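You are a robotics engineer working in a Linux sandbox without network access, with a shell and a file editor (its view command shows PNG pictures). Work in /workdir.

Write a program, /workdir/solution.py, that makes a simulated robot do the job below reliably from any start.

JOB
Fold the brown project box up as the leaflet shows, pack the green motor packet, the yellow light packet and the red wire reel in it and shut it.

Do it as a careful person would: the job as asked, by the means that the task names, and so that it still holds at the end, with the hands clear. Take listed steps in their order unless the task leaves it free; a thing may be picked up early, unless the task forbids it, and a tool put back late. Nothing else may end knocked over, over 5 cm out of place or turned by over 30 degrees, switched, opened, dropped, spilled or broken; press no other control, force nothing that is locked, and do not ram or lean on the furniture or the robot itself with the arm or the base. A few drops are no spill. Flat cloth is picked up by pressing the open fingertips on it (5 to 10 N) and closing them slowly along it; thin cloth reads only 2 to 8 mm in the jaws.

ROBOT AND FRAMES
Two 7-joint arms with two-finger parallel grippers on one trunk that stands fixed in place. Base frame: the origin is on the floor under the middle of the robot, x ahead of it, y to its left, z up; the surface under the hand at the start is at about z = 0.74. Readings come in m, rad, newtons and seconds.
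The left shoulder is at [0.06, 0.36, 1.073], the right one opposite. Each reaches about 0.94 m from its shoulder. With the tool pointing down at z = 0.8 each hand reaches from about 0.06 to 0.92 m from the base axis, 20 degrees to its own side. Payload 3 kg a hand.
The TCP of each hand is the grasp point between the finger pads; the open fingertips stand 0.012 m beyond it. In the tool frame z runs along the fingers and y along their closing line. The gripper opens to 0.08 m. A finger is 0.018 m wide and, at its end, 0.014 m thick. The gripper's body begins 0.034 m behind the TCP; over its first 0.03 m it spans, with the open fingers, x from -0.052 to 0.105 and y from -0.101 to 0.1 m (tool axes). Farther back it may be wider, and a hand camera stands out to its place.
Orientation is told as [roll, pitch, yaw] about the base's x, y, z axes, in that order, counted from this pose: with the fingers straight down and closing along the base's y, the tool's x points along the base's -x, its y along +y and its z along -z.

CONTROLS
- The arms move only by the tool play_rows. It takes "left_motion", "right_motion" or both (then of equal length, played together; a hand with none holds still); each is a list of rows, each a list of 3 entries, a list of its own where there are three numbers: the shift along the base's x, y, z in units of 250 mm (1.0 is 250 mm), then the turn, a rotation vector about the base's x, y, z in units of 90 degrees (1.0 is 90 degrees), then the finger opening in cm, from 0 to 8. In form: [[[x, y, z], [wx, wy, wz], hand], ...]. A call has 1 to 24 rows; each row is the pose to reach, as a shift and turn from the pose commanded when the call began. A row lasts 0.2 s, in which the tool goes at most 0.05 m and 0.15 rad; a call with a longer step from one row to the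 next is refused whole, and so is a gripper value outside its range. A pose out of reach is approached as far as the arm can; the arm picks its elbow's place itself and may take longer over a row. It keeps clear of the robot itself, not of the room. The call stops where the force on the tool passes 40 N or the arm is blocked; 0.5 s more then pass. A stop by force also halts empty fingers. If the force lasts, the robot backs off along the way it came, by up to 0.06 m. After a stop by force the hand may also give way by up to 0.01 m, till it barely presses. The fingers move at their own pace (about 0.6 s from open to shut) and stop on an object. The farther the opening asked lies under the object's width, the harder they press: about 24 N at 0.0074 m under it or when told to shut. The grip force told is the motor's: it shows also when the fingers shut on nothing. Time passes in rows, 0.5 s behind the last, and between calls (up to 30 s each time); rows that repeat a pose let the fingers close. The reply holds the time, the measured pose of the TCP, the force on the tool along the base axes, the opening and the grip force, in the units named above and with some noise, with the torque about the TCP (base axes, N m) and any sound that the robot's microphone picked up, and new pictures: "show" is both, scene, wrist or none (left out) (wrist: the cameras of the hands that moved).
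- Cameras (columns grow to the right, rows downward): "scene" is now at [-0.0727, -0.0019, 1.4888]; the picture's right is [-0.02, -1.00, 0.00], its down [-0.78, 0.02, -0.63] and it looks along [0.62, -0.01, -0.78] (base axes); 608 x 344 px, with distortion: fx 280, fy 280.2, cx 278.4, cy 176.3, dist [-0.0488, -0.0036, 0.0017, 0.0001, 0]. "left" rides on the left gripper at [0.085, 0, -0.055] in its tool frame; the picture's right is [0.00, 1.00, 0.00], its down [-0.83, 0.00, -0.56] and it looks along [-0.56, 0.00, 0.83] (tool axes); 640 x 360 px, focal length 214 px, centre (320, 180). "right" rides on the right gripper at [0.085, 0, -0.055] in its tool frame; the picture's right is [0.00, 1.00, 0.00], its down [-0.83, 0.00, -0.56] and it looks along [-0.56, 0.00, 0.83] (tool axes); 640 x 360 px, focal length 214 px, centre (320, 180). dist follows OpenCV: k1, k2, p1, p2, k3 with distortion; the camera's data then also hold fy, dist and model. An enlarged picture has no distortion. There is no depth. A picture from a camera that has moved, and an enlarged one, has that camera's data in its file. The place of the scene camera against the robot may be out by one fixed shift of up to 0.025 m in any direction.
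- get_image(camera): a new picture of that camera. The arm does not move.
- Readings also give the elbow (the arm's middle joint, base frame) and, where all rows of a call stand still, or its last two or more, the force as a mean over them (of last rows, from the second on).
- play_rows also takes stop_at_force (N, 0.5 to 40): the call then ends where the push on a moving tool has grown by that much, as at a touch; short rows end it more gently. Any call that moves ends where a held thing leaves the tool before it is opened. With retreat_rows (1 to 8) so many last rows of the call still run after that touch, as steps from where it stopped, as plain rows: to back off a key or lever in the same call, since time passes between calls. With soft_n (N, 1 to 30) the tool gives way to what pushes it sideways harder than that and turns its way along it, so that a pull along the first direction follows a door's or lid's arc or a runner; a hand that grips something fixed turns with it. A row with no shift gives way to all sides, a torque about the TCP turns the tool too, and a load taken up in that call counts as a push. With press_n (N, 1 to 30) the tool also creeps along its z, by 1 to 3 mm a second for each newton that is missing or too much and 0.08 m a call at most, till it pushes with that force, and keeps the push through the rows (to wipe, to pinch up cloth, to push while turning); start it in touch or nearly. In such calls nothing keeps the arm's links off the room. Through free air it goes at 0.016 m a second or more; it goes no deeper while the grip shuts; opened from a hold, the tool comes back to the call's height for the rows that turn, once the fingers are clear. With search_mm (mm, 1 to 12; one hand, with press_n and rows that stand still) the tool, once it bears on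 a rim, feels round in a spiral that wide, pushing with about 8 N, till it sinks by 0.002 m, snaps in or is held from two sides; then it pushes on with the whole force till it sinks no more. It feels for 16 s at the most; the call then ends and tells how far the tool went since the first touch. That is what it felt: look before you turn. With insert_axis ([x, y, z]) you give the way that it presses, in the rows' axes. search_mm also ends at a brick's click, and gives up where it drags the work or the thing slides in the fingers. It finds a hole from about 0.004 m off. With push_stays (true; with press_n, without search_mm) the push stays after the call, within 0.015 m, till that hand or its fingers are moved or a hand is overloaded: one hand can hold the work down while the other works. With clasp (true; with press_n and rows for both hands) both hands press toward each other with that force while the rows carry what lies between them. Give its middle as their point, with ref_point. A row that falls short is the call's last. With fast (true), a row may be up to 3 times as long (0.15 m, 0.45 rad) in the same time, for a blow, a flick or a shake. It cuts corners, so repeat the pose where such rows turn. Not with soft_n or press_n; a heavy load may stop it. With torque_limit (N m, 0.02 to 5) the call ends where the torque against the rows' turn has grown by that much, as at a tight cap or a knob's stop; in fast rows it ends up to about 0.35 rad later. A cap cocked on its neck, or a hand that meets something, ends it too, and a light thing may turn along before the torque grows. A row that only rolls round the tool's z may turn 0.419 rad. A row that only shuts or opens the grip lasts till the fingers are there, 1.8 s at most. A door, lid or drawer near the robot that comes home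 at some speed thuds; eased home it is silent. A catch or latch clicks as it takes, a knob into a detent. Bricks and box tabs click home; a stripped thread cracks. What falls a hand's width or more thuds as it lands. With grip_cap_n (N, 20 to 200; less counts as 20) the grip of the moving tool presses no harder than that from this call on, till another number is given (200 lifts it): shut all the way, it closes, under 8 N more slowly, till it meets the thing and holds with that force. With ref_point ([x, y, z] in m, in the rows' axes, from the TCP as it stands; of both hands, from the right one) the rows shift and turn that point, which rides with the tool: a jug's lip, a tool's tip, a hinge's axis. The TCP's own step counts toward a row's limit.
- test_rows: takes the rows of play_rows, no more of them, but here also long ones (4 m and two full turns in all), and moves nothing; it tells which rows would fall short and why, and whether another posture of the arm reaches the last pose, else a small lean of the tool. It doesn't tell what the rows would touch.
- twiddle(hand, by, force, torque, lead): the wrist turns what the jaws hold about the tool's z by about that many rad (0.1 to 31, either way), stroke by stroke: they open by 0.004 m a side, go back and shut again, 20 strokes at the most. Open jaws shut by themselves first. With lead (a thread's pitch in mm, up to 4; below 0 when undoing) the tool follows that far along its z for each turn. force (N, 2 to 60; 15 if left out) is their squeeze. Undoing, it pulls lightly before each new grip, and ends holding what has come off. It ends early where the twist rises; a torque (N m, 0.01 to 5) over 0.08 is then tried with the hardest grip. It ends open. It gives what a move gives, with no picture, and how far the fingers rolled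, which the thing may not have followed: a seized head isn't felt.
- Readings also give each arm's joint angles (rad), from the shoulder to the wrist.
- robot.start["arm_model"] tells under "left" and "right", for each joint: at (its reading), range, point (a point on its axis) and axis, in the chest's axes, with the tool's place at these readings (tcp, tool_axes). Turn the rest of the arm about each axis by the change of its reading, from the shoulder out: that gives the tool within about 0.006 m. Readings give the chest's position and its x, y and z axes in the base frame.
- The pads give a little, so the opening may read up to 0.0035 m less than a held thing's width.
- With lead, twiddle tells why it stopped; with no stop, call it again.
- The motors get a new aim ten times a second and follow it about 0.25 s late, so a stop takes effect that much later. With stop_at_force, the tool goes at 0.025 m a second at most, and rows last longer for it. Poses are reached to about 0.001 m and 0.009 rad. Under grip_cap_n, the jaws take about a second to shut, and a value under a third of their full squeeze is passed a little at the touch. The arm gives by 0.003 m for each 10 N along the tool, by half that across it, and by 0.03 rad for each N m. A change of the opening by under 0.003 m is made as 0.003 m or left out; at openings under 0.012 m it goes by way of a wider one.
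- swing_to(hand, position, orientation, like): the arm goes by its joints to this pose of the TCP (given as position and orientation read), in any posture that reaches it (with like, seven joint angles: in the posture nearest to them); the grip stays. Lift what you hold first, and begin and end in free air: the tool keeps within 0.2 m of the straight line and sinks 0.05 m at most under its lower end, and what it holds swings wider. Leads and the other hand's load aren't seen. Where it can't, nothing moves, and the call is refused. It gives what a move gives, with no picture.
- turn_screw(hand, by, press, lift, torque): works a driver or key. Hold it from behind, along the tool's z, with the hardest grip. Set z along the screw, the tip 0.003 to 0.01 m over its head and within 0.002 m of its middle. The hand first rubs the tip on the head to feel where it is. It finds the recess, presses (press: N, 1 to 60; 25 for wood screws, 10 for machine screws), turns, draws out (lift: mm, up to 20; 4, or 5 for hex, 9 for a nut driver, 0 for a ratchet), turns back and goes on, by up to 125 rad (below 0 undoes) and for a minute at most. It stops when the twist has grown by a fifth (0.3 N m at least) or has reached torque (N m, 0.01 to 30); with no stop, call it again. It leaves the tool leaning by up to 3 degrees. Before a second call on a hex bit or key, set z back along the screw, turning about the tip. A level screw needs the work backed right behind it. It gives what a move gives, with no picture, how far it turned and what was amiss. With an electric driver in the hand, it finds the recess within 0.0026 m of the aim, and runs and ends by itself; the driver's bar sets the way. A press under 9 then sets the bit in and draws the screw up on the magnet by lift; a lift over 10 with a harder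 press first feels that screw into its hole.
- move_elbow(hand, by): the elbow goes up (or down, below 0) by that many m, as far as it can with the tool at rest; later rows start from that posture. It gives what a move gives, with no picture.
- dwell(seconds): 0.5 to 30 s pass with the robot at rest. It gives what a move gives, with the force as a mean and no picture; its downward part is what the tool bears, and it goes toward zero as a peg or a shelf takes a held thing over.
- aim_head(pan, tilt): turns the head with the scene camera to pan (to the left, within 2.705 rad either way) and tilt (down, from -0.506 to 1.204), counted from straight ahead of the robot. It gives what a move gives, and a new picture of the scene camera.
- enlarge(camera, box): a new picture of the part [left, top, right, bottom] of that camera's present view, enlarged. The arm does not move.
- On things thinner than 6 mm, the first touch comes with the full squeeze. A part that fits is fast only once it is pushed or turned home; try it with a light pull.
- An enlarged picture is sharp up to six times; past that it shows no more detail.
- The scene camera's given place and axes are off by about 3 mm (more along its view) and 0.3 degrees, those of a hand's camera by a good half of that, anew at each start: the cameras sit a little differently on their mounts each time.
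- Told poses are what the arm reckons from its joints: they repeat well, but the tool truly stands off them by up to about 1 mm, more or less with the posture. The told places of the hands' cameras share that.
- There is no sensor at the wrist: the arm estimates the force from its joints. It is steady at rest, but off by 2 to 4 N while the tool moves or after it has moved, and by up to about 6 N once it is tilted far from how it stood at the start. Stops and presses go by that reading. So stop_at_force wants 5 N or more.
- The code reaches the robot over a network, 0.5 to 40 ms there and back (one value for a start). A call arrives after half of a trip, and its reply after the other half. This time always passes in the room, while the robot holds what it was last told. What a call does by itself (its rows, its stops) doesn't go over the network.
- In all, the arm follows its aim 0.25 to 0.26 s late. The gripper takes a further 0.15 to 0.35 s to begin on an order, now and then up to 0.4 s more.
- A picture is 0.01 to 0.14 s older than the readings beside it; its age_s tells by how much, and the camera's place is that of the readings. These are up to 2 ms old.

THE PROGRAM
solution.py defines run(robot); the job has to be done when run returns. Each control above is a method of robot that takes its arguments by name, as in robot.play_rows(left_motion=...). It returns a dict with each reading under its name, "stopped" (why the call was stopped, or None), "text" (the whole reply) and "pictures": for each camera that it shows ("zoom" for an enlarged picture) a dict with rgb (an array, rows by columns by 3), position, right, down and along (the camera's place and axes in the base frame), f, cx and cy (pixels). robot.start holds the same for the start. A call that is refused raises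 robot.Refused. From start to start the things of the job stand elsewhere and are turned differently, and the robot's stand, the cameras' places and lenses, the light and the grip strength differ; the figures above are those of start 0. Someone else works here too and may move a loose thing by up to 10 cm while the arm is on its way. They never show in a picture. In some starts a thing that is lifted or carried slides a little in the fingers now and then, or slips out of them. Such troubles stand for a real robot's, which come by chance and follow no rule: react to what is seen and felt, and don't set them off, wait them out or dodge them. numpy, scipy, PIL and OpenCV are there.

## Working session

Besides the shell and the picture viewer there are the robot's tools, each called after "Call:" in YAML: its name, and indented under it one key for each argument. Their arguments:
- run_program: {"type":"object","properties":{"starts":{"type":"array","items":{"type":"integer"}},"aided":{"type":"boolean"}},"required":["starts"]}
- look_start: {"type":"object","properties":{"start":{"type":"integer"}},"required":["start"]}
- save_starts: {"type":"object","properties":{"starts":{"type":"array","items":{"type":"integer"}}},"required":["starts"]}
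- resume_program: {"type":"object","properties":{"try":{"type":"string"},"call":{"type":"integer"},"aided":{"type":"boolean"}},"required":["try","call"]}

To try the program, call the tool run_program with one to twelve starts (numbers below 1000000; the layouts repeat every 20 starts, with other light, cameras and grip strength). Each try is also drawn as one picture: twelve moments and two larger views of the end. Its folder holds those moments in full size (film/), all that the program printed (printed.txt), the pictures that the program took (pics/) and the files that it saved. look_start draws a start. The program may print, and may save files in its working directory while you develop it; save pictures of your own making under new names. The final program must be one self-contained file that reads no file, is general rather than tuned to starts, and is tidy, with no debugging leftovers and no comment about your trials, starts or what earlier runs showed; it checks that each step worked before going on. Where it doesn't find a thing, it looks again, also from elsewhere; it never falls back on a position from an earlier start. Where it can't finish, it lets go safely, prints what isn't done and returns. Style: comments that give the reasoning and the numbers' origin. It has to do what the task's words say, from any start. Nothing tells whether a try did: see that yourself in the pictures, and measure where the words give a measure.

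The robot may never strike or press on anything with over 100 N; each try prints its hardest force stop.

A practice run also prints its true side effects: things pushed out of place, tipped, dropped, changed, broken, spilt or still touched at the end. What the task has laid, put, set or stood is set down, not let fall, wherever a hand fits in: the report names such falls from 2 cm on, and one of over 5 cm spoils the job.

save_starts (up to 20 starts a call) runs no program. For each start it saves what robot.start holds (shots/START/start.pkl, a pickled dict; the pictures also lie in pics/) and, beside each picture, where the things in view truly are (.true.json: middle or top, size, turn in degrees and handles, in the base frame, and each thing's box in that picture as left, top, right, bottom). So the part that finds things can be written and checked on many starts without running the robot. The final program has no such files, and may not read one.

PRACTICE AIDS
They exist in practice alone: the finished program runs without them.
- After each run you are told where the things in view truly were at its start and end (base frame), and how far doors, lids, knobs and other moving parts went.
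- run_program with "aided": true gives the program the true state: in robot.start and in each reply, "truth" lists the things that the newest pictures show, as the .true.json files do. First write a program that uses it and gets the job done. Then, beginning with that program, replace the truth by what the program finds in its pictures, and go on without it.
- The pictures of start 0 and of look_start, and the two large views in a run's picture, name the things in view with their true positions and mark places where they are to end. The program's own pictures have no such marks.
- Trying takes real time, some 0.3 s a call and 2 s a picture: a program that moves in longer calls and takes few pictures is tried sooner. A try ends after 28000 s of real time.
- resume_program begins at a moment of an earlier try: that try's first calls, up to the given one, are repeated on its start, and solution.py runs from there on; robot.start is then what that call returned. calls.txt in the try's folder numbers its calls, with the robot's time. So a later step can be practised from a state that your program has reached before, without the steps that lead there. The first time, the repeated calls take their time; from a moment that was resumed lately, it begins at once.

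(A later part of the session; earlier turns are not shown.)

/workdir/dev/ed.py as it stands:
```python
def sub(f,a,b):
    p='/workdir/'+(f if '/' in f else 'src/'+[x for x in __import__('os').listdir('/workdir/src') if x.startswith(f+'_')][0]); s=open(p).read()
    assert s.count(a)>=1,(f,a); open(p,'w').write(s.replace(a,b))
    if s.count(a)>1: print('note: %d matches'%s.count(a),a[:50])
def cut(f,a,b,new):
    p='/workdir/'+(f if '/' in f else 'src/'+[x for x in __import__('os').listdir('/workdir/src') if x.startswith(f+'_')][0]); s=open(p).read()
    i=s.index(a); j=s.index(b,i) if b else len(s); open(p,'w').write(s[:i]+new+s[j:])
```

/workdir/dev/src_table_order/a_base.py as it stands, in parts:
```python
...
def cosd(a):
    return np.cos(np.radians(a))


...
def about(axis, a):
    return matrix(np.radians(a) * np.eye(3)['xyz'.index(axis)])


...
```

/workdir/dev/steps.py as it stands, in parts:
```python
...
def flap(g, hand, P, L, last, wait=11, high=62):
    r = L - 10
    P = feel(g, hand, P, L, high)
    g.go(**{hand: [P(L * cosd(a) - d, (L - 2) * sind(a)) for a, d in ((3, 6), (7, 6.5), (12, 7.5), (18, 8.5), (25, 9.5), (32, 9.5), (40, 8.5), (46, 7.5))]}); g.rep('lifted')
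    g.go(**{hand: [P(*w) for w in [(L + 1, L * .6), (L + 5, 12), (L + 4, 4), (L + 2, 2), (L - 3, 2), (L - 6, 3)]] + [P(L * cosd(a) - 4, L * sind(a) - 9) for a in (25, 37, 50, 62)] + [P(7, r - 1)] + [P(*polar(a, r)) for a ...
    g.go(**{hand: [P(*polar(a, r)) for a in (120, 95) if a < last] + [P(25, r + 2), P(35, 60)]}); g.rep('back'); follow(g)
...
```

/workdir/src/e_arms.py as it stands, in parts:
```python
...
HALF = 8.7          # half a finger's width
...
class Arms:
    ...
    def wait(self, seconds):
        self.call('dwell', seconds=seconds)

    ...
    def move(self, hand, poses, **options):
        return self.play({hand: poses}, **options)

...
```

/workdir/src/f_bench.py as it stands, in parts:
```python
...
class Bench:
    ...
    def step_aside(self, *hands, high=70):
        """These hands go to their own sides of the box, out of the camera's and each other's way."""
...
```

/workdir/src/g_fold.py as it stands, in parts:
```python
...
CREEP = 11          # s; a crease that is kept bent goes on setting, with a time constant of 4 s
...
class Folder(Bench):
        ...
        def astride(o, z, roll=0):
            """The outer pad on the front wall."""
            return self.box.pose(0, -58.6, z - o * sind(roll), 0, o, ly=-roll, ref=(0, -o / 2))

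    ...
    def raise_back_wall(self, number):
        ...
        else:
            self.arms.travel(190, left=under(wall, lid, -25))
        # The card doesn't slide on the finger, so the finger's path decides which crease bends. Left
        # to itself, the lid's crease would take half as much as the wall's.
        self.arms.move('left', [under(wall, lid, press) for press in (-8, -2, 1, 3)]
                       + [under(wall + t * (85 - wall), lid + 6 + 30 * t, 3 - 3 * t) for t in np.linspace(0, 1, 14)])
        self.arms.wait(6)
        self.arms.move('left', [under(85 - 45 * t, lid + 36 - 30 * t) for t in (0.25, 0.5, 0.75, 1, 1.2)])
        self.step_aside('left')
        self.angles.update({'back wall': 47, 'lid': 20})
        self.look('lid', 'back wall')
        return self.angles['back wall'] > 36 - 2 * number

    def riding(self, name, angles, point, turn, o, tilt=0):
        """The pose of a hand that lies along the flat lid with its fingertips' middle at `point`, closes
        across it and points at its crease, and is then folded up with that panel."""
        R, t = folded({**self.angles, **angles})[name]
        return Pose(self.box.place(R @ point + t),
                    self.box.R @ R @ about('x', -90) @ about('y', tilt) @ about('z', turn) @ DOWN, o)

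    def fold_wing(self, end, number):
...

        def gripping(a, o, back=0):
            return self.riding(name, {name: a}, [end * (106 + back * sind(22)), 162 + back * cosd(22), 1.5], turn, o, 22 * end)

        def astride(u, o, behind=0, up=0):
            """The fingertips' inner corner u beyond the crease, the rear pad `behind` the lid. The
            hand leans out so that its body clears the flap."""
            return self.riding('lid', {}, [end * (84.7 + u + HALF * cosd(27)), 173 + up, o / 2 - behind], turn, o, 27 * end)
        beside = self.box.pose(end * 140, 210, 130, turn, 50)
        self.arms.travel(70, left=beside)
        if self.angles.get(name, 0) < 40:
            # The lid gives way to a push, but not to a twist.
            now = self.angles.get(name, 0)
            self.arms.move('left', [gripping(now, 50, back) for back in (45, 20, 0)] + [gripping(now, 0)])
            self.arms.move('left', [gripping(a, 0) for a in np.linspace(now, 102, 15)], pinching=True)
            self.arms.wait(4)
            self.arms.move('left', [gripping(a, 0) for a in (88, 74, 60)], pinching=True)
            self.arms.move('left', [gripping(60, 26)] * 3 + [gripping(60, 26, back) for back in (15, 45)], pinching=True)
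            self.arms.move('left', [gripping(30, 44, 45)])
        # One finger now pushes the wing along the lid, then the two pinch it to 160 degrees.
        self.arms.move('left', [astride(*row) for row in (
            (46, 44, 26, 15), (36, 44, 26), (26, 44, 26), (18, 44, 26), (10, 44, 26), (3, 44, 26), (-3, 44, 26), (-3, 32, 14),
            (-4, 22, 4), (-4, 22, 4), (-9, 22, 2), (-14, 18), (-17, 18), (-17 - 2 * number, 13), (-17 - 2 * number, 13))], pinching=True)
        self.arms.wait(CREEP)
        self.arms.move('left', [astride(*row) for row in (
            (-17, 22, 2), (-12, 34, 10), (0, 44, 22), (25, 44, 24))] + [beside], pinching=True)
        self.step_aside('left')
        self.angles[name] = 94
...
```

View /workdir/pics/m.png

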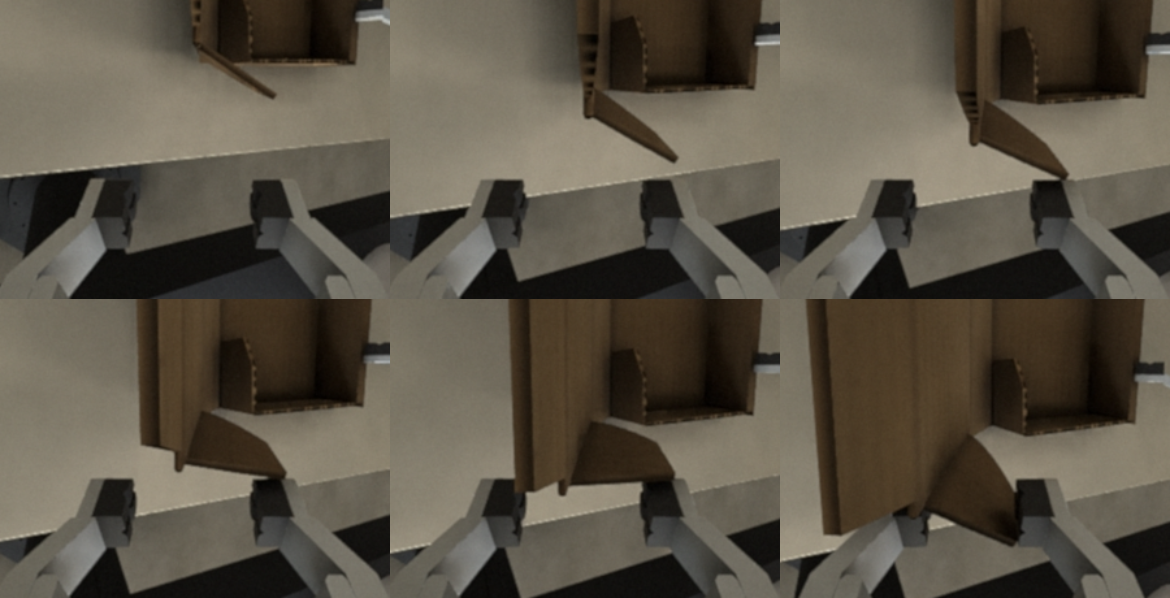

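```bash
cd /workdir && python3 - <<'E'
exec(open('dev/ed.py').read())
cut('g',"        def astride(u, o, behind=0, up=0):","        beside = ",'''        def astride(u, z, o, twist=0, up=0):
            """The front pad's inner corner u beyond the crease and z over the lid's back; the twist takes
            the rear finger farther in. The hand leans out so that its body clears the flap."""
            x, y, _ = about('z', twist) @ [u, z - 1.5, 0]
            return self.riding(name, {name: -twist}, [end * (84.7 + x + HALF * cosd(30)), 172 + up, y + 1.5 - o / 2],
                               turn, o, 30 * end)
''')
cut('g',"        # One finger now pushes the wing along the lid","        self.step_aside('left')\n        self.angles[name] = 94",
'''        # One finger pushes the wing up. Past upright the lid would dodge that push, so first the other
        # finger comes round behind it; then the two pinch the wing to 157 degrees.
        self.arms.move('left', [astride(46, 19, 44, up=15)] + [astride(u, 19, 44) for u in (36, 26, 18, 10, 5)] + [
            astride(*row) for row in ((5, 19, 44, 20), (5, 19, 34, 26), (4, 19, 25, 34), (4, 19, 25, 34), (4, 19, 25, 34),
                                      (-2, 19, 22, 28), (-9, 18, 19, 18), (-16, 19, 19, 8), (-23, 18, 18))]
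            + [astride(-23, 12.5 - number, 12.5 - number)] * 3, pinching=True)
        self.arms.wait(CREEP)
        self.arms.move('left', [astride(*row) for row in (
            (-19, 20, 22), (-8, 22, 28, 15), (5, 22, 36, 15), (25, 22, 44))] + [beside], pinching=True)
''')
E
python3 dev/dry3.py "500,-40;436,-64;560,-40" "back wall,wing,flap"; dev/build v=1 "from=066_start19:fold the near wing"
```

```text
500,-40  | rbw g32@6 | fnw L2l5@6.15 | ffw | ff*l1*l2*l10*l4
436,-64  | rbw g32@6 | fnw L0l5@6.14 | ffw | ff*l1*l2*l9*l4 L14l4@5.18
560,-40  | rbw g32@6 | fnw L9l5@6.15 | ffw | ff*l1*l3*l6*l2
/workdir/runs/066_start19/state_205_fold_the_near_wing.b64
1433 lines
```

Call:
resume_program:
  try: "066_start19"
  call: 205
  aided: true

```text
start 19: the program ran to its end; ended at 546 s after 40 calls; force stops 0; side effects: none; picture: runs/068_start19/film.png
truly, at the start (base frame, m): brown project box middle [0.478, 0.084, 0.741], turned 110.0 degrees; green motor packet middle [0.38, 0.276, 0.75], turned 41.0 degrees; brown project box inside top [0.476, 0.083, 0.743], turned 110.0 degrees; yellow light packet middle [0.567, 0.345, 0.749], turned -97.0 degrees; red wire reel middle [0.452, -0.148, 0.75], turned 160.0 degrees; brown project box left side middle [0.515, -0.02, 0.741], turned to 0.0 degrees (shut 90.0, open 0.0); brown project box left back ear middle [0.442, -0.046, 0.741], turned to 0.0 degrees (shut 90.0, open 0.0); brown project box left front ear middle [0.59, 0.007, 0.741], turned to -0.0 degrees (shut 90.0, open 0.0); brown project box left lid wing middle [0.366, -0.062, 0.741], turned to 0.0 degrees (shut 90.0, open 0.0); brown project box back wall middle [0.404, 0.058, 0.741], turned to -0.0 degrees (shut 90.0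, open 0.0); brown project box front wall middle [0.551, 0.11, 0.741], turned to -0.0 degrees (shut 90.0, open 0.0); brown project box lid middle [0.335, 0.033, 0.741], turned to -0.0 degrees (shut 90.0, open 0.0); brown project box wall top middle [0.575, 0.119, 0.741], turned to -0.0 degrees (shut 90.0, open 0.0); brown project box inner wall middle [0.598, 0.127, 0.741], turned to -0.0 degrees (shut 90.0, open 0.0); brown project box lid flap middle [0.27, 0.01, 0.741], turned to 0.0 degrees (shut 90.0, open 0.0); box leaflet middle [0.781, 0.015, 0.873], turned -104.0 degrees
truly, at the end (base frame, m): brown project box middle [0.472, -0.178, 0.741], turned -34.0 degrees; green motor packet middle [0.431, 0.346, 0.75], turned -45.0 degrees; brown project box inside top [0.473, -0.176, 0.743], turned -34.0 degrees; yellow light packet middle [0.567, 0.345, 0.749], turned -97.0 degrees; red wire reel middle [0.517, -0.356, 0.75], turned 115.0 degrees; brown project box wall top middle [0.442, -0.222, 0.784], turned to 93.7 degrees (shut 90.0, open 0.0); brown project box front wall middle [0.44, -0.225, 0.763], turned to 89.4 degrees (shut 90.0, open 0.0); brown project box inner wall middle [0.444, -0.219, 0.763], turned to 85.4 degrees (shut 90.0, open 0.0); brown project box right side middle [0.545, -0.228, 0.763], turned to 91.5 degrees (shut 90.0, open 0.0); deck spacer middle [0.486, 0.62, 0.766], turned 90.0 degrees; brass thumb nut middle [0.426, 0.62, 0.754], turned 90.0 degrees; rover battery middle [0.366, 0.627, 0.755], turned -90.0 degrees; brown project box right back ear middle [0.555, -0.17, 0.762], turned to 89.8 degrees (shut 90.0, open 0.0); brown project box right lid wing middle [0.617, -0.143, 0.821], turned to 0.3 degrees (shut 90.0, open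 0.0); deck spacer middle [0.486, 0.67, 0.766], turned 90.0 degrees; brown project box left side middle [0.399, -0.128, 0.763], turned to 91.6 degrees (shut 90.0, open 0.0)
truly, parts that move: brown project box left side turns from 90 (shut) to 0 (open) degrees: 0 at the start, 0 to 91.7 on the way, 91.6 at the end; brown project box left back ear turns from 90 (shut) to 0 (open) degrees: 0 at the start, 0 to 90 on the way, 89.8 at the end; brown project box left front ear turns from 90 (shut) to 0 (open) degrees: -0 at the start, -0 to -0 on the way, -0 at the end; brown project box left lid wing turns from 90 (shut) to 0 (open) degrees: 0 at the start, -0.2 to 101.5 on the way, 57.2 at the end; brown project box back wall turns from 90 (shut) to 0 (open) degrees: -0 at the start, -0 to 60.4 on the way, 47.3 at the end; brown project box front wall turns from 90 (shut) to 0 (open) degrees: -0 at the start, -0 to 90.6 on the way, 89.4 at the end; brown project box lid turns from 90 (shut) to 0 (open) degrees: -0 at the start, -0 to 18.6 on the way, 15.9 at the end; brown project box wall top turns from 90 (shut) to 0 (open) degrees: -0 at the start, -0 to 93.7 on the way, 93.7 at the end
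Not yet able to fold the near wing.
Not yet able to fold the near wing.
Not yet able to fold the near wing.
Not yet able to fold the near wing.
Not done: fold the near wing; fold the far wing; fold the flap; pack the green motor packet; pack the yellow light packet; pack the red wire reel; shut the box.
```

```bash
cd /workdir && ls && ls src dev && wc -l src/* && cat dev/build
```

```text
dev
pics
runs
shots
solution.py
src
start0
dev:
build
core.py
dry.py
dry2.py
dry3.py
e1.py
e2.py
e3.py
e4.py
e5.py
e6.py
e7.py
e8.py
ed.py
hook.py
lg
lib0.py
lib1.py
lk.py
mk
mont.py
q1.py
q2.py
q3.py
q4.py
q5.py
q6.py
q7.py
rect.py
shut59.py
src_table_order
steps.py
t1.py
t2.py
t3.py
v0.py
v1.py
v2.py
v3.py
v4.py
x1.py
x2.py

src:
a_base.py
b_view.py
c_model.py
d_find.py
e_arms.py
f_bench.py
g_fold.py
h_job.py
   90 src/a_base.py
   50 src/b_view.py
  141 src/c_model.py
  198 src/d_find.py
  137 src/e_arms.py
  168 src/f_bench.py
  328 src/g_fold.py
  200 src/h_job.py
 1312 total
#!/usr/bin/env python3
# build [final] [until=WORDS] [from=RUNDIR:WORDS] [v] [extra=FILE]
import sys, glob, re
o=dict((a.split('=',1)+[1])[:2] for a in sys.argv[1:])
s=''.join(open(f).read() for f in sorted(glob.glob('/workdir/src/?_*.py')))
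if 'final' not in o:
    states=[]
    for spec in o.get('from','').split(',') if 'from' in o else []:
        run,frm=spec.split(':'); f=sorted(glob.glob('/workdir/runs/%s/state_*%s*.b64'%(run,frm.replace(' ','_'))))[0]; states.append((open(f).read(),frm)); print(f)
    s+='\n\nSTATES=%r\nUNTIL=%r\nVERBOSE=%r\n'%(states,o.get('until'),int(o.get('v',0)))+open('/workdir/dev/hook.py').read()
    if 'extra' in o: s+=open('/workdir/dev/'+o['extra']).read()
compile(s,'solution.py','exec'); open('/workdir/solution.py','w').write(s); print(len(s.split('\n')),'lines')
```

```bash
cd /workdir && cat src/g_fold.py
```

```text
# ---------------------------------------------------------------- folding

END = {-1: 'near ', 1: 'far '}
CREEP = 11          # s; a crease that is kept bent goes on setting, with a time constant of 4 s


def outer_face(angle, radius):
    """(distance beyond the crease, height) of a point on the outside of a panel at this angle."""
    return radius * unit(angle) + 1.5 * unit(angle - 90) + [0, 1.5]


class Folder(Bench):
    """The leaflet's steps. Each looks at what it has done and tells whether that will do; where
    a crease only falls a little short, each further try is content with a little less."""

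    def press_edge(self, hand, pose, length, number):
        """Slides the finger along the table onto a panel's edge till it lags by 4.4 mm: with these
        10 N the edge rises with it by friction. Returns how much farther out the edge was felt.

        pose(u, z) puts the lower edge of the finger's back u beyond the crease and z over the table."""
        # The finger has to pass over the table and still meet the 3 mm edge, and its height is only
        # known to 1 mm: so each try takes another.
        low = (0.8, 0.3, 1.3, 0.6)[number % 4]
        outward, felt = pose(1, 0).p - pose(0, 0).p, 0.0
        self.arms.move(hand, [pose(length + u, low + z) for u, z in (
            (8, 6), (8, 3), (8, 1.5), (7, 0.7), (5, 0.3), (2, 0), (0, 0), (-2, 0), (-4, 0), (-6, 0))])
        for _ in range(3):
            excess = self.arms.lag(hand) @ outward - 4.4
            if abs(excess) < 0.9:
                break
            # A quarter of any push goes into the hand that holds the box.
            before, felt = felt, max(-5, felt + np.clip(excess / 0.75, -5, 5))
            self.arms.move(hand, [pose(length - 6 + u, low) for u in ((before + felt) / 2, felt)])
        return felt

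    def fold_side(self, end, number):
        name = END[end] + 'side'
        self.hold('left', 0, 112, 22)

        def pose(u, z):
            return self.box.pose(end * (89 + u), 28, z, 90, ly=-15, ref=(-end * BACK, -HALF))
        self.arms.travel(62, right=pose(50, 14))
        if self.angles.get(name, 0) < 12:
            # A first lift by the edge leaves a gap under it. The finger keeps its pressure as the arm
            # is stiffer upward than sideways: it cuts the arc by up to 9.5 mm.
            felt = self.press_edge('right', pose, 42, number)
            self.arms.move('right', [pose(42 * cosd(a) - cut + felt, 0.4 + 40 * sind(a)) for a, cut in (
                (3, 6), (7, 6.5), (12, 7.5), (18, 8.5), (25, 9.5), (32, 9.5), (40, 8.5), (46, 7.5))]
                + [pose(44 + felt, 25), pose(48 + max(felt, 0), 12)])
            self.follow()
        # The finger goes into that gap and pushes the side over by its face, 10 mm below the edge.
        # The ears' roots meet the floor at 145 degrees. An aim of 165 presses on with 15 N, which
        # gains the 148 that leave the side upright, and bends the ears back a little.
        self.arms.move('right', [pose(*row) for row in ((47, 4.5), (44, 2.5), (39, 2.5), (36, 3.5))]
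                       + [pose(42 * cosd(a) - 4, 42 * sind(a) - 8.6) for a in (25, 37, 50, 62)] + [pose(7, 31.4)]
                       + [pose(*outer_face(a, 32)) for a in (95, 110, 125, 138, 148, 154, 160, 164)])
        self.arms.wait(CREEP)
        self.arms.move('right', [pose(*outer_face(a, 32)) for a in (120, 95)] + [pose(25, 34), pose(35, 60)])
        self.step_aside('right')
        self.angles.update({END[end] + 'front ear': -12, END[end] + 'back ear': -12})
        self.look(name)
        return self.angles[name] > 84 - 2 * number

    def fold_ear(self, end, wall, number):
        """wall: -1 for the front, 1 for the back."""
        name, hand = END[end] + ('front ear' if wall < 0 else 'back ear'), 'right' if wall < 0 else 'left'
        if wall < 0:
            self.hold('left', 0, 112, 22)
        else:
            self.hold('right', 0, -54, -33, top=46)

        def push(a, o=20, off=0):
            """The outer finger on the outside of the ear, 40 mm from its crease. Pushed low, the
            ear doesn't take its side along."""
            clear = 1.5 + off + BACK / 2 * abs(cosd(a)) + HALF * abs(sind(a))
            x, y = [91, 53] + 40 * unit(a + 90) + clear * unit(a)
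            return self.box.pose(end * (x - BACK / 2 - o / 2), wall * y, 7, ACROSS[hand], o)

        def inner(x, y, z, o):
            """The inner finger's pad at x."""
            return self.box.pose(end * (x + o / 2), wall * y, z, ACROSS[hand], o)
        self.arms.travel(62, **{hand: push(0, 50, 30)})
        self.arms.move(hand, [push(0, 50, 12), push(0, 50), push(15, 44), push(30, 36), push(45, 28)]
                       + [push(a) for a in (60, 78, 96, 114, 128, 100)])
        # Then the fingers slide on astride the side and pinch the ear toward it, to 155 degrees.
        self.arms.move(hand, [inner(*row) for row in (
            (30, 75, 12, 20), (35, 102, 20, 40), (58, 104, 24, 56), (58, 85, 24, 56), (58, 65, 24, 56),
            (56, 45, 24, 56), (60, 26, 24, 50), (66, 25, 24, 36), (70, 25, 24, 20), (70, 25, 24, 20))])
        self.arms.wait(6)
        # They leave along the ear's own arc, so as not to drag the side out of true.
        self.arms.move(hand, [inner(*row) for row in ((60, 28, 24, 30), (50, 45, 24, 41), (48, 70, 24, 46), (48, 70, 60, 46))])
        self.step_aside(hand)
        self.angles[name] = 90
        self.look(name)
        return self.angles[name] > 78 - 4 * number

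    def raise_front_wall(self, number):
        """The front wall, its top and the inner wall rise as one flap, 88 mm long."""
        self.hold('left', 0, 30, 17)

        def pose(u, z, roll=0):
            """The hand rolls back as the flap rises, or its body would meet it."""
            return self.box.pose(0, -56.6 - u, z, 0, ly=-roll, ref=(0, BACK))
        self.arms.travel(62, right=pose(96.4, 14))
        if self.angles.get('front wall', 0) < 8:
            felt = self.press_edge('right', pose, 88.4, number)
            self.arms.move('right', [pose((83.4 + felt + min(a, 15) / 8) * cosd(a), 0.4 + 84.4 * sind(a), max(0, a - 15) / 2)
                                     for a in (2, 4, 7, 11, 15, 20, 26, 32, 39)])
            self.arms.wait(4)
            self.arms.move('right', [pose(84, 45, 10), pose(96, 35, 6), pose(96, 8)])
            self.follow()
        # The ears don't stop this wall, and past upright it would wedge the sides apart.
        self.arms.move('right', [pose(94, 4), pose(92.5, 2.4), pose(85.5, 1.9), pose(82.5, 2.4)] + [
            pose(*radius * unit(a), min(a / 1.5, 12 + a / 4)) for a, radius in (
                (5, 81), (12, 80), (20, 79), (30, 77), (42, 74), (54, 71), (66, 68), (78, 66), (90, 64))])
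        self.arms.wait(6)
        self.arms.move('right', [pose(45, 60, 28), pose(80, 55, 20)])
        self.step_aside('right')
        self.angles.update({'wall top': 10, 'inner wall': 0})
        self.look('front wall')
        return self.angles['front wall'] > 35

    def roll_front_wall(self, number):
        """Rolls the inner wall over the ears and presses its two tabs into the floor's slots."""
        self.hold('left', 0, 82, 28)

        def leading(y, z, back=BACK):
            return self.box.pose(0, y, z, 0, 40, ly=-22, ref=(0, 20 + back))

        def curled(wall, curl):
            """On the inner wall, 29 mm out, where the wall top takes 0.56 of the curl."""
            u, z = 43 * unit(wall) + 6.9 * unit(wall + 0.56 * curl) + outer_face(wall + curl, 29)
            return leading(-56.6 - u, z)

        def astride(o, z, roll=0):
            """The outer pad on the front wall."""
            return self.box.pose(0, -58.6, z - o * sind(roll), 0, o, ly=-roll, ref=(0, -o / 2))

        def above(z, o=0):
            return self.box.pose(0, -53, z, 0, o)
        self.arms.travel(70, right=moved(curled(30, 10), y=-15))
        self.arms.move('right', [curled(*row) for row in (
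            (30, 10), (45, 12), (60, 14), (72, 16), (82, 20), (88, 30), (90, 45), (90, 58))])
        # The leading finger's tip takes the inner wall down into the box...
        self.arms.move('right', [leading(y, z, 0) for y, z in ((-27, 59), (-24, 54), (-23, 49), (-23, 44), (-24, 39), (-26, 34))])
        self.angles.update({'front wall': 90, 'wall top': 70, 'inner wall': 60})
        # ...where the other hand has to make room for this one to come upright.
        self.release(back=100)
        # The tabs are longer than the wall is high: the pinch drags the inner wall up as it closes.
        self.arms.move('right', [astride(*row) for row in (
            (40, 29, 16), (40, 23, 9), (37, 17, 3), (36, 10), (32, 7), (26, 7), (26, 7), (21, 9), (21, 9), (16, 11),
            (16, 11), (12, 13), (12, 13), (8, 14), (8, 14), (0, 14), (0, 14), (0, 14))], pinching=True)
        self.arms.move('right', [astride(0, z) for z in (12, 10, 8, 6, 4.5, 3, 2, 1, 0, 0, 0, 3, 5)], pinching=True)
        # The shut fingers then press on the wall top, 8 mm too deep, for 24 N.
        self.arms.move('right', [above(6, 30)] * 3 + [above(25, 30), above(60, 30)] + [above(60)] * 3, pinching=True)
        self.arms.move('right', [above(z) for z in (54, 51, 49, 47, 45, 43, 41, 39, 38, 38, 38)])
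        self.arms.move('right', [above(z) for z in (42, 48, 62)])
        if self.arms.clicks < 2:
            self.step_aside('right')
            self.look('front wall')
            return False
        self.angles.update({'front wall': 90, 'wall top': 88, 'inner wall': 91})
        self.angles.update({end + name: 90 for end in END.values() for name in ('side', 'front ear')})
        self.locked = {name for name in self.angles if 'back' not in name}
        return True

    def raise_back_wall(self, number):
        """The back wall, the lid and its flap rise as one, 180 mm long."""
        self.hold('right', 0, -54, -33, top=46)

        def pose(u, z, roll=0):
            return self.box.pose(0, 56.6 + u, z, 0, ly=roll, ref=(0, -BACK))

        def under(wall, lid, press=0):
            """The flap's edge lies 12 mm up the finger's back, which is pressed into it by `press`."""
            slope = wall + lid
            roll = np.clip(0.6 * (slope - 6), 0, 33)
            return pose(*43 * unit(wall) + outer_face(slope, 137.7 + felt - press) - 12 * unit(max(slope, 90 - roll)), roll)
        wall, lid, felt = self.angles.get('back wall', 0), self.angles.get('lid', 0), 0
        if wall + lid < 6:
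            self.arms.travel(62, left=pose(188.7, 14))
            felt = self.press_edge('left', pose, 180.7, number)
            self.arms.move('left', [pose((175.2 + felt) * cosd(a), 0.4 + 176 * sind(a), max(0, a - 12) / 2)
                                    for a in (1, 2, 4, 7, 11, 15, 20, 26, 32)])
            self.arms.wait(4)
            self.arms.move('left', [pose(165, 80, 10), pose(182, 60, 6), pose(192, 30), pose(192, 10)])
            self.follow()
            wall, lid = 0, 6
        else:
            self.arms.travel(190, left=under(wall, lid, -25))
        # The card doesn't slide on the finger, so the finger's path decides which crease bends. Left
        # to itself, the lid's crease would take half as much as the wall's.
        self.arms.move('left', [under(wall, lid, press) for press in (-8, -2, 1, 3)]
                       + [under(wall + t * (85 - wall), lid + 6 + 30 * t, 3 - 3 * t) for t in np.linspace(0, 1, 14)])
        self.arms.wait(6)
        self.arms.move('left', [under(85 - 45 * t, lid + 36 - 30 * t) for t in (0.25, 0.5, 0.75, 1, 1.2)])
        self.step_aside('left')
        self.angles.update({'back wall': 47, 'lid': 20})
        self.look('lid', 'back wall')
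        return self.angles['back wall'] > 36 - 2 * number

    def riding(self, name, angles, point, turn, o, tilt=0):
        """The pose of a hand that lies along the flat lid with its fingertips' middle at `point`, closes
        across it and points at its crease, and is then folded up with that panel."""
        R, t = folded({**self.angles, **angles})[name]
        return Pose(self.box.place(R @ point + t),
                    self.box.R @ R @ about('x', -90) @ about('y', tilt) @ about('z', turn) @ DOWN, o)

    def fold_wing(self, end, number):
        """The wings don't guide themselves into the box, so they have to stay past upright."""
        name, turn = END[end] + 'wing', 90 * end - 90
        self.hold('right', 0, -54, -33, top=46)

        def gripping(a, o, back=0):
            return self.riding(name, {name: a}, [end * (106 + back * sind(22)), 162 + back * cosd(22), 1.5], turn, o, 22 * end)

        def astride(u, z, o, twist=0, up=0):
            """The front pad's inner corner u beyond the crease and z over the lid's back; the twist takes
            the rear finger farther in. The hand leans out so that its body clears the flap."""
            x, y, _ = about('z', twist) @ [u, z - 1.5, 0]
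            return self.riding(name, {name: -twist}, [end * (84.7 + x + HALF * cosd(30)), 172 + up, y + 1.5 - o / 2],
                               turn, o, 30 * end)
        beside = self.box.pose(end * 140, 210, 130, turn, 50)
        self.arms.travel(70, left=beside)
        if self.angles.get(name, 0) < 40:
            # The lid gives way to a push, but not to a twist.
            now = self.angles.get(name, 0)
            self.arms.move('left', [gripping(now, 50, back) for back in (45, 20, 0)] + [gripping(now, 0)])
            self.arms.move('left', [gripping(a, 0) for a in np.linspace(now, 102, 15)], pinching=True)
            self.arms.wait(4)
            self.arms.move('left', [gripping(a, 0) for a in (88, 74, 60)], pinching=True)
            self.arms.move('left', [gripping(60, 26)] * 3 + [gripping(60, 26, back) for back in (15, 45)], pinching=True)
            self.arms.move('left', [gripping(30, 44, 45)])
        # One finger pushes the wing up. Past upright the lid would dodge that push, so first the other
        # finger comes round behind it; then the two pinch the wing to 157 degrees.
        self.arms.move('left', [astride(46, 19, 44, up=15)] + [astride(u, 19, 44) for u in (36, 26, 18, 10, 5)] + [
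            astride(*row) for row in ((5, 19, 44, 20), (5, 19, 34, 26), (4, 19, 25, 34), (4, 19, 25, 34), (4, 19, 25, 34),
                                      (-2, 19, 22, 28), (-9, 18, 19, 18), (-16, 19, 19, 8), (-23, 18, 18))]
            + [astride(-23, 12.5 - number, 12.5 - number)] * 3, pinching=True)
        self.arms.wait(CREEP)
        self.arms.move('left', [astride(*row) for row in (
            (-19, 20, 22), (-8, 22, 28, 15), (5, 22, 36, 15), (25, 22, 44))] + [beside], pinching=True)
        self.step_aside('left')
        self.angles[name] = 94
        self.look('lid', 'back wall', name)
        return self.angles[name] > 88 - number

    def fold_flap(self, number):
        """The flap springs halfway back: against the front wall, that spring will keep the lid shut."""
        self.hold('right', 0, -54, -33, top=46)
        wall, flap = self.angles['back wall'], self.angles.get('flap', 0)
        # The lid is drawn back to 40 degrees meanwhile, so that the hand needn't lean so far.
        back = max(wall + self.angles['lid'] - 40, 0)

        def gripping(share, o, rest, out=0):
            """The flap is bent by that share of the way from its angle at `rest` to 94 degrees."""
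            return self.riding('flap', {'back wall': wall - share * back, 'flap': rest + share * (94 - rest)},
                               [0, 213 + out, 1.5], 0, o)
        self.arms.travel(190, left=gripping(0, 50, flap, 45))
        self.arms.move('left', [gripping(0, 50, flap, 20), gripping(0, 50, flap), gripping(0, 0, flap)])
        self.arms.move('left', [gripping(share, 0, flap) for share in np.linspace(0, 1, 15)], pinching=True)
        self.arms.wait(CREEP)
        self.arms.move('left', [gripping(share, 0, 55) for share in np.linspace(1, 0, 7)], pinching=True)
        self.arms.move('left', [gripping(0, 30, 55, out) for out in (0, 0, 0, 15, 45)], pinching=True)
        self.step_aside('left', high=190)
        self.angles['flap'] = 55
        self.look('lid', 'back wall', 'flap')
        return self.angles['flap'] > 40

    def shut(self, number):
        """The left hand brings the lid down while the right one tucks the flap in."""
        def span(radius, a, roll=37):
            """The leading finger on the lid. The other one, 62 mm behind, is beside the back wall."""
            back = BACK * np.clip((180 - a - roll) / 4, 0, 1)
            return self.box.pose(-22, *on_lid(radius, a), 0, 62, ly=roll, ref=(0, -31 - back))

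        def clamp(a, roll=37):
            """As span, with the trailing finger on the back wall, which the lid's spring would push out."""
            return span((0.5 - 62 * cosd(roll) - 1.5 * sind(a)) / cosd(a), a, roll)

        def coming(y, z):
            return self.box.pose(-22, y, z, 0, 62, ly=35, ref=(0, -31 - BACK))

        def tuck(y, z):
            return self.box.pose(36, y, z, 90, 80, ly=-25, ref=(0, HALF))

        def seam(z):
            return self.box.pose(0, -47, z, 90, 80)
        self.step_aside('left')
        self.hold('right', 0, -54, -45, top=46)
        self.arms.travel(100, left=coming(215, 100))
        self.arms.move('left', [coming(170, 100), coming(130, 108), coming(100, 122), coming(75, 128)]
                       + [span(*row) for row in ((82, 100), (76, 110), (70, 118), (68, 122), (66, 126), (64.5, 130),
                                                 (63, 134), (62.5, 138), (62, 141))] + [clamp(144), clamp(147)])
        self.arms.wait(5)
        self.angles.update({'back wall': 91, 'lid': 55})
        self.release(back=45)
        # The fingertips bend the flap in till its edge is past the front wall, and go down with it.
        self.arms.move('right', [tuck(-80, 100), tuck(-59, 101)])
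        path = np.array([(148, -57, 90), (148, -53, 86), (149, -48, 80), (150, -43, 76), (152, -39.5, 72),
                         (157, -39, 63), (162, -39.5, 56), (166, -41, 55), (169, -44, 55)])
        path = [a + t * (b - a) for a, b in zip(path, path[1:]) for t in (0, 1 / 3, 2 / 3)] + [path[-1]]
        self.arms.play({'left': [clamp(a + 1) for a, _, _ in path], 'right': [tuck(y, z) for _, y, z in path]})
        self.arms.move('right', [tuck(-52, 56), tuck(-64, 58), tuck(-144, 75)])
        self.arms.move('left', [clamp(172, 35), clamp(174, 32), clamp(175, 30)])
        self.arms.wait(6)
        q = self.arms.aim['left']
        self.arms.move('left', [moved(q, y=y, z=z) for y, z in ((2, 1), (5, 4), (8, 12), (20, 45))])
        self.step_aside('left')
        self.angles.update({'back wall': 88, 'lid': 86, 'flap': 90})
        self.look('lid')
        if self.angles['lid'] < 76:
            return False
        # Nothing stops the lid at the rim, so the fingers press on its edge and the wall top at once.
        self.arms.travel(75, right=seam(70))
        self.arms.move('right', [seam(z) for z in (62, 56, 52, 49, 47, 45, 43, 42)])
        self.arms.wait(CREEP)
        self.arms.move('right', [seam(z) for z in (44, 47, 52, 70)])
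        self.step_aside('right')
        self.look('lid')
        return self.angles['lid'] > 83 - number


def on_lid(radius, a):
    """(Y, Z) on the outside of the lid when the back wall is upright; a is 180 when it is shut."""
    return [56, 43] + outer_face(a, radius)
```

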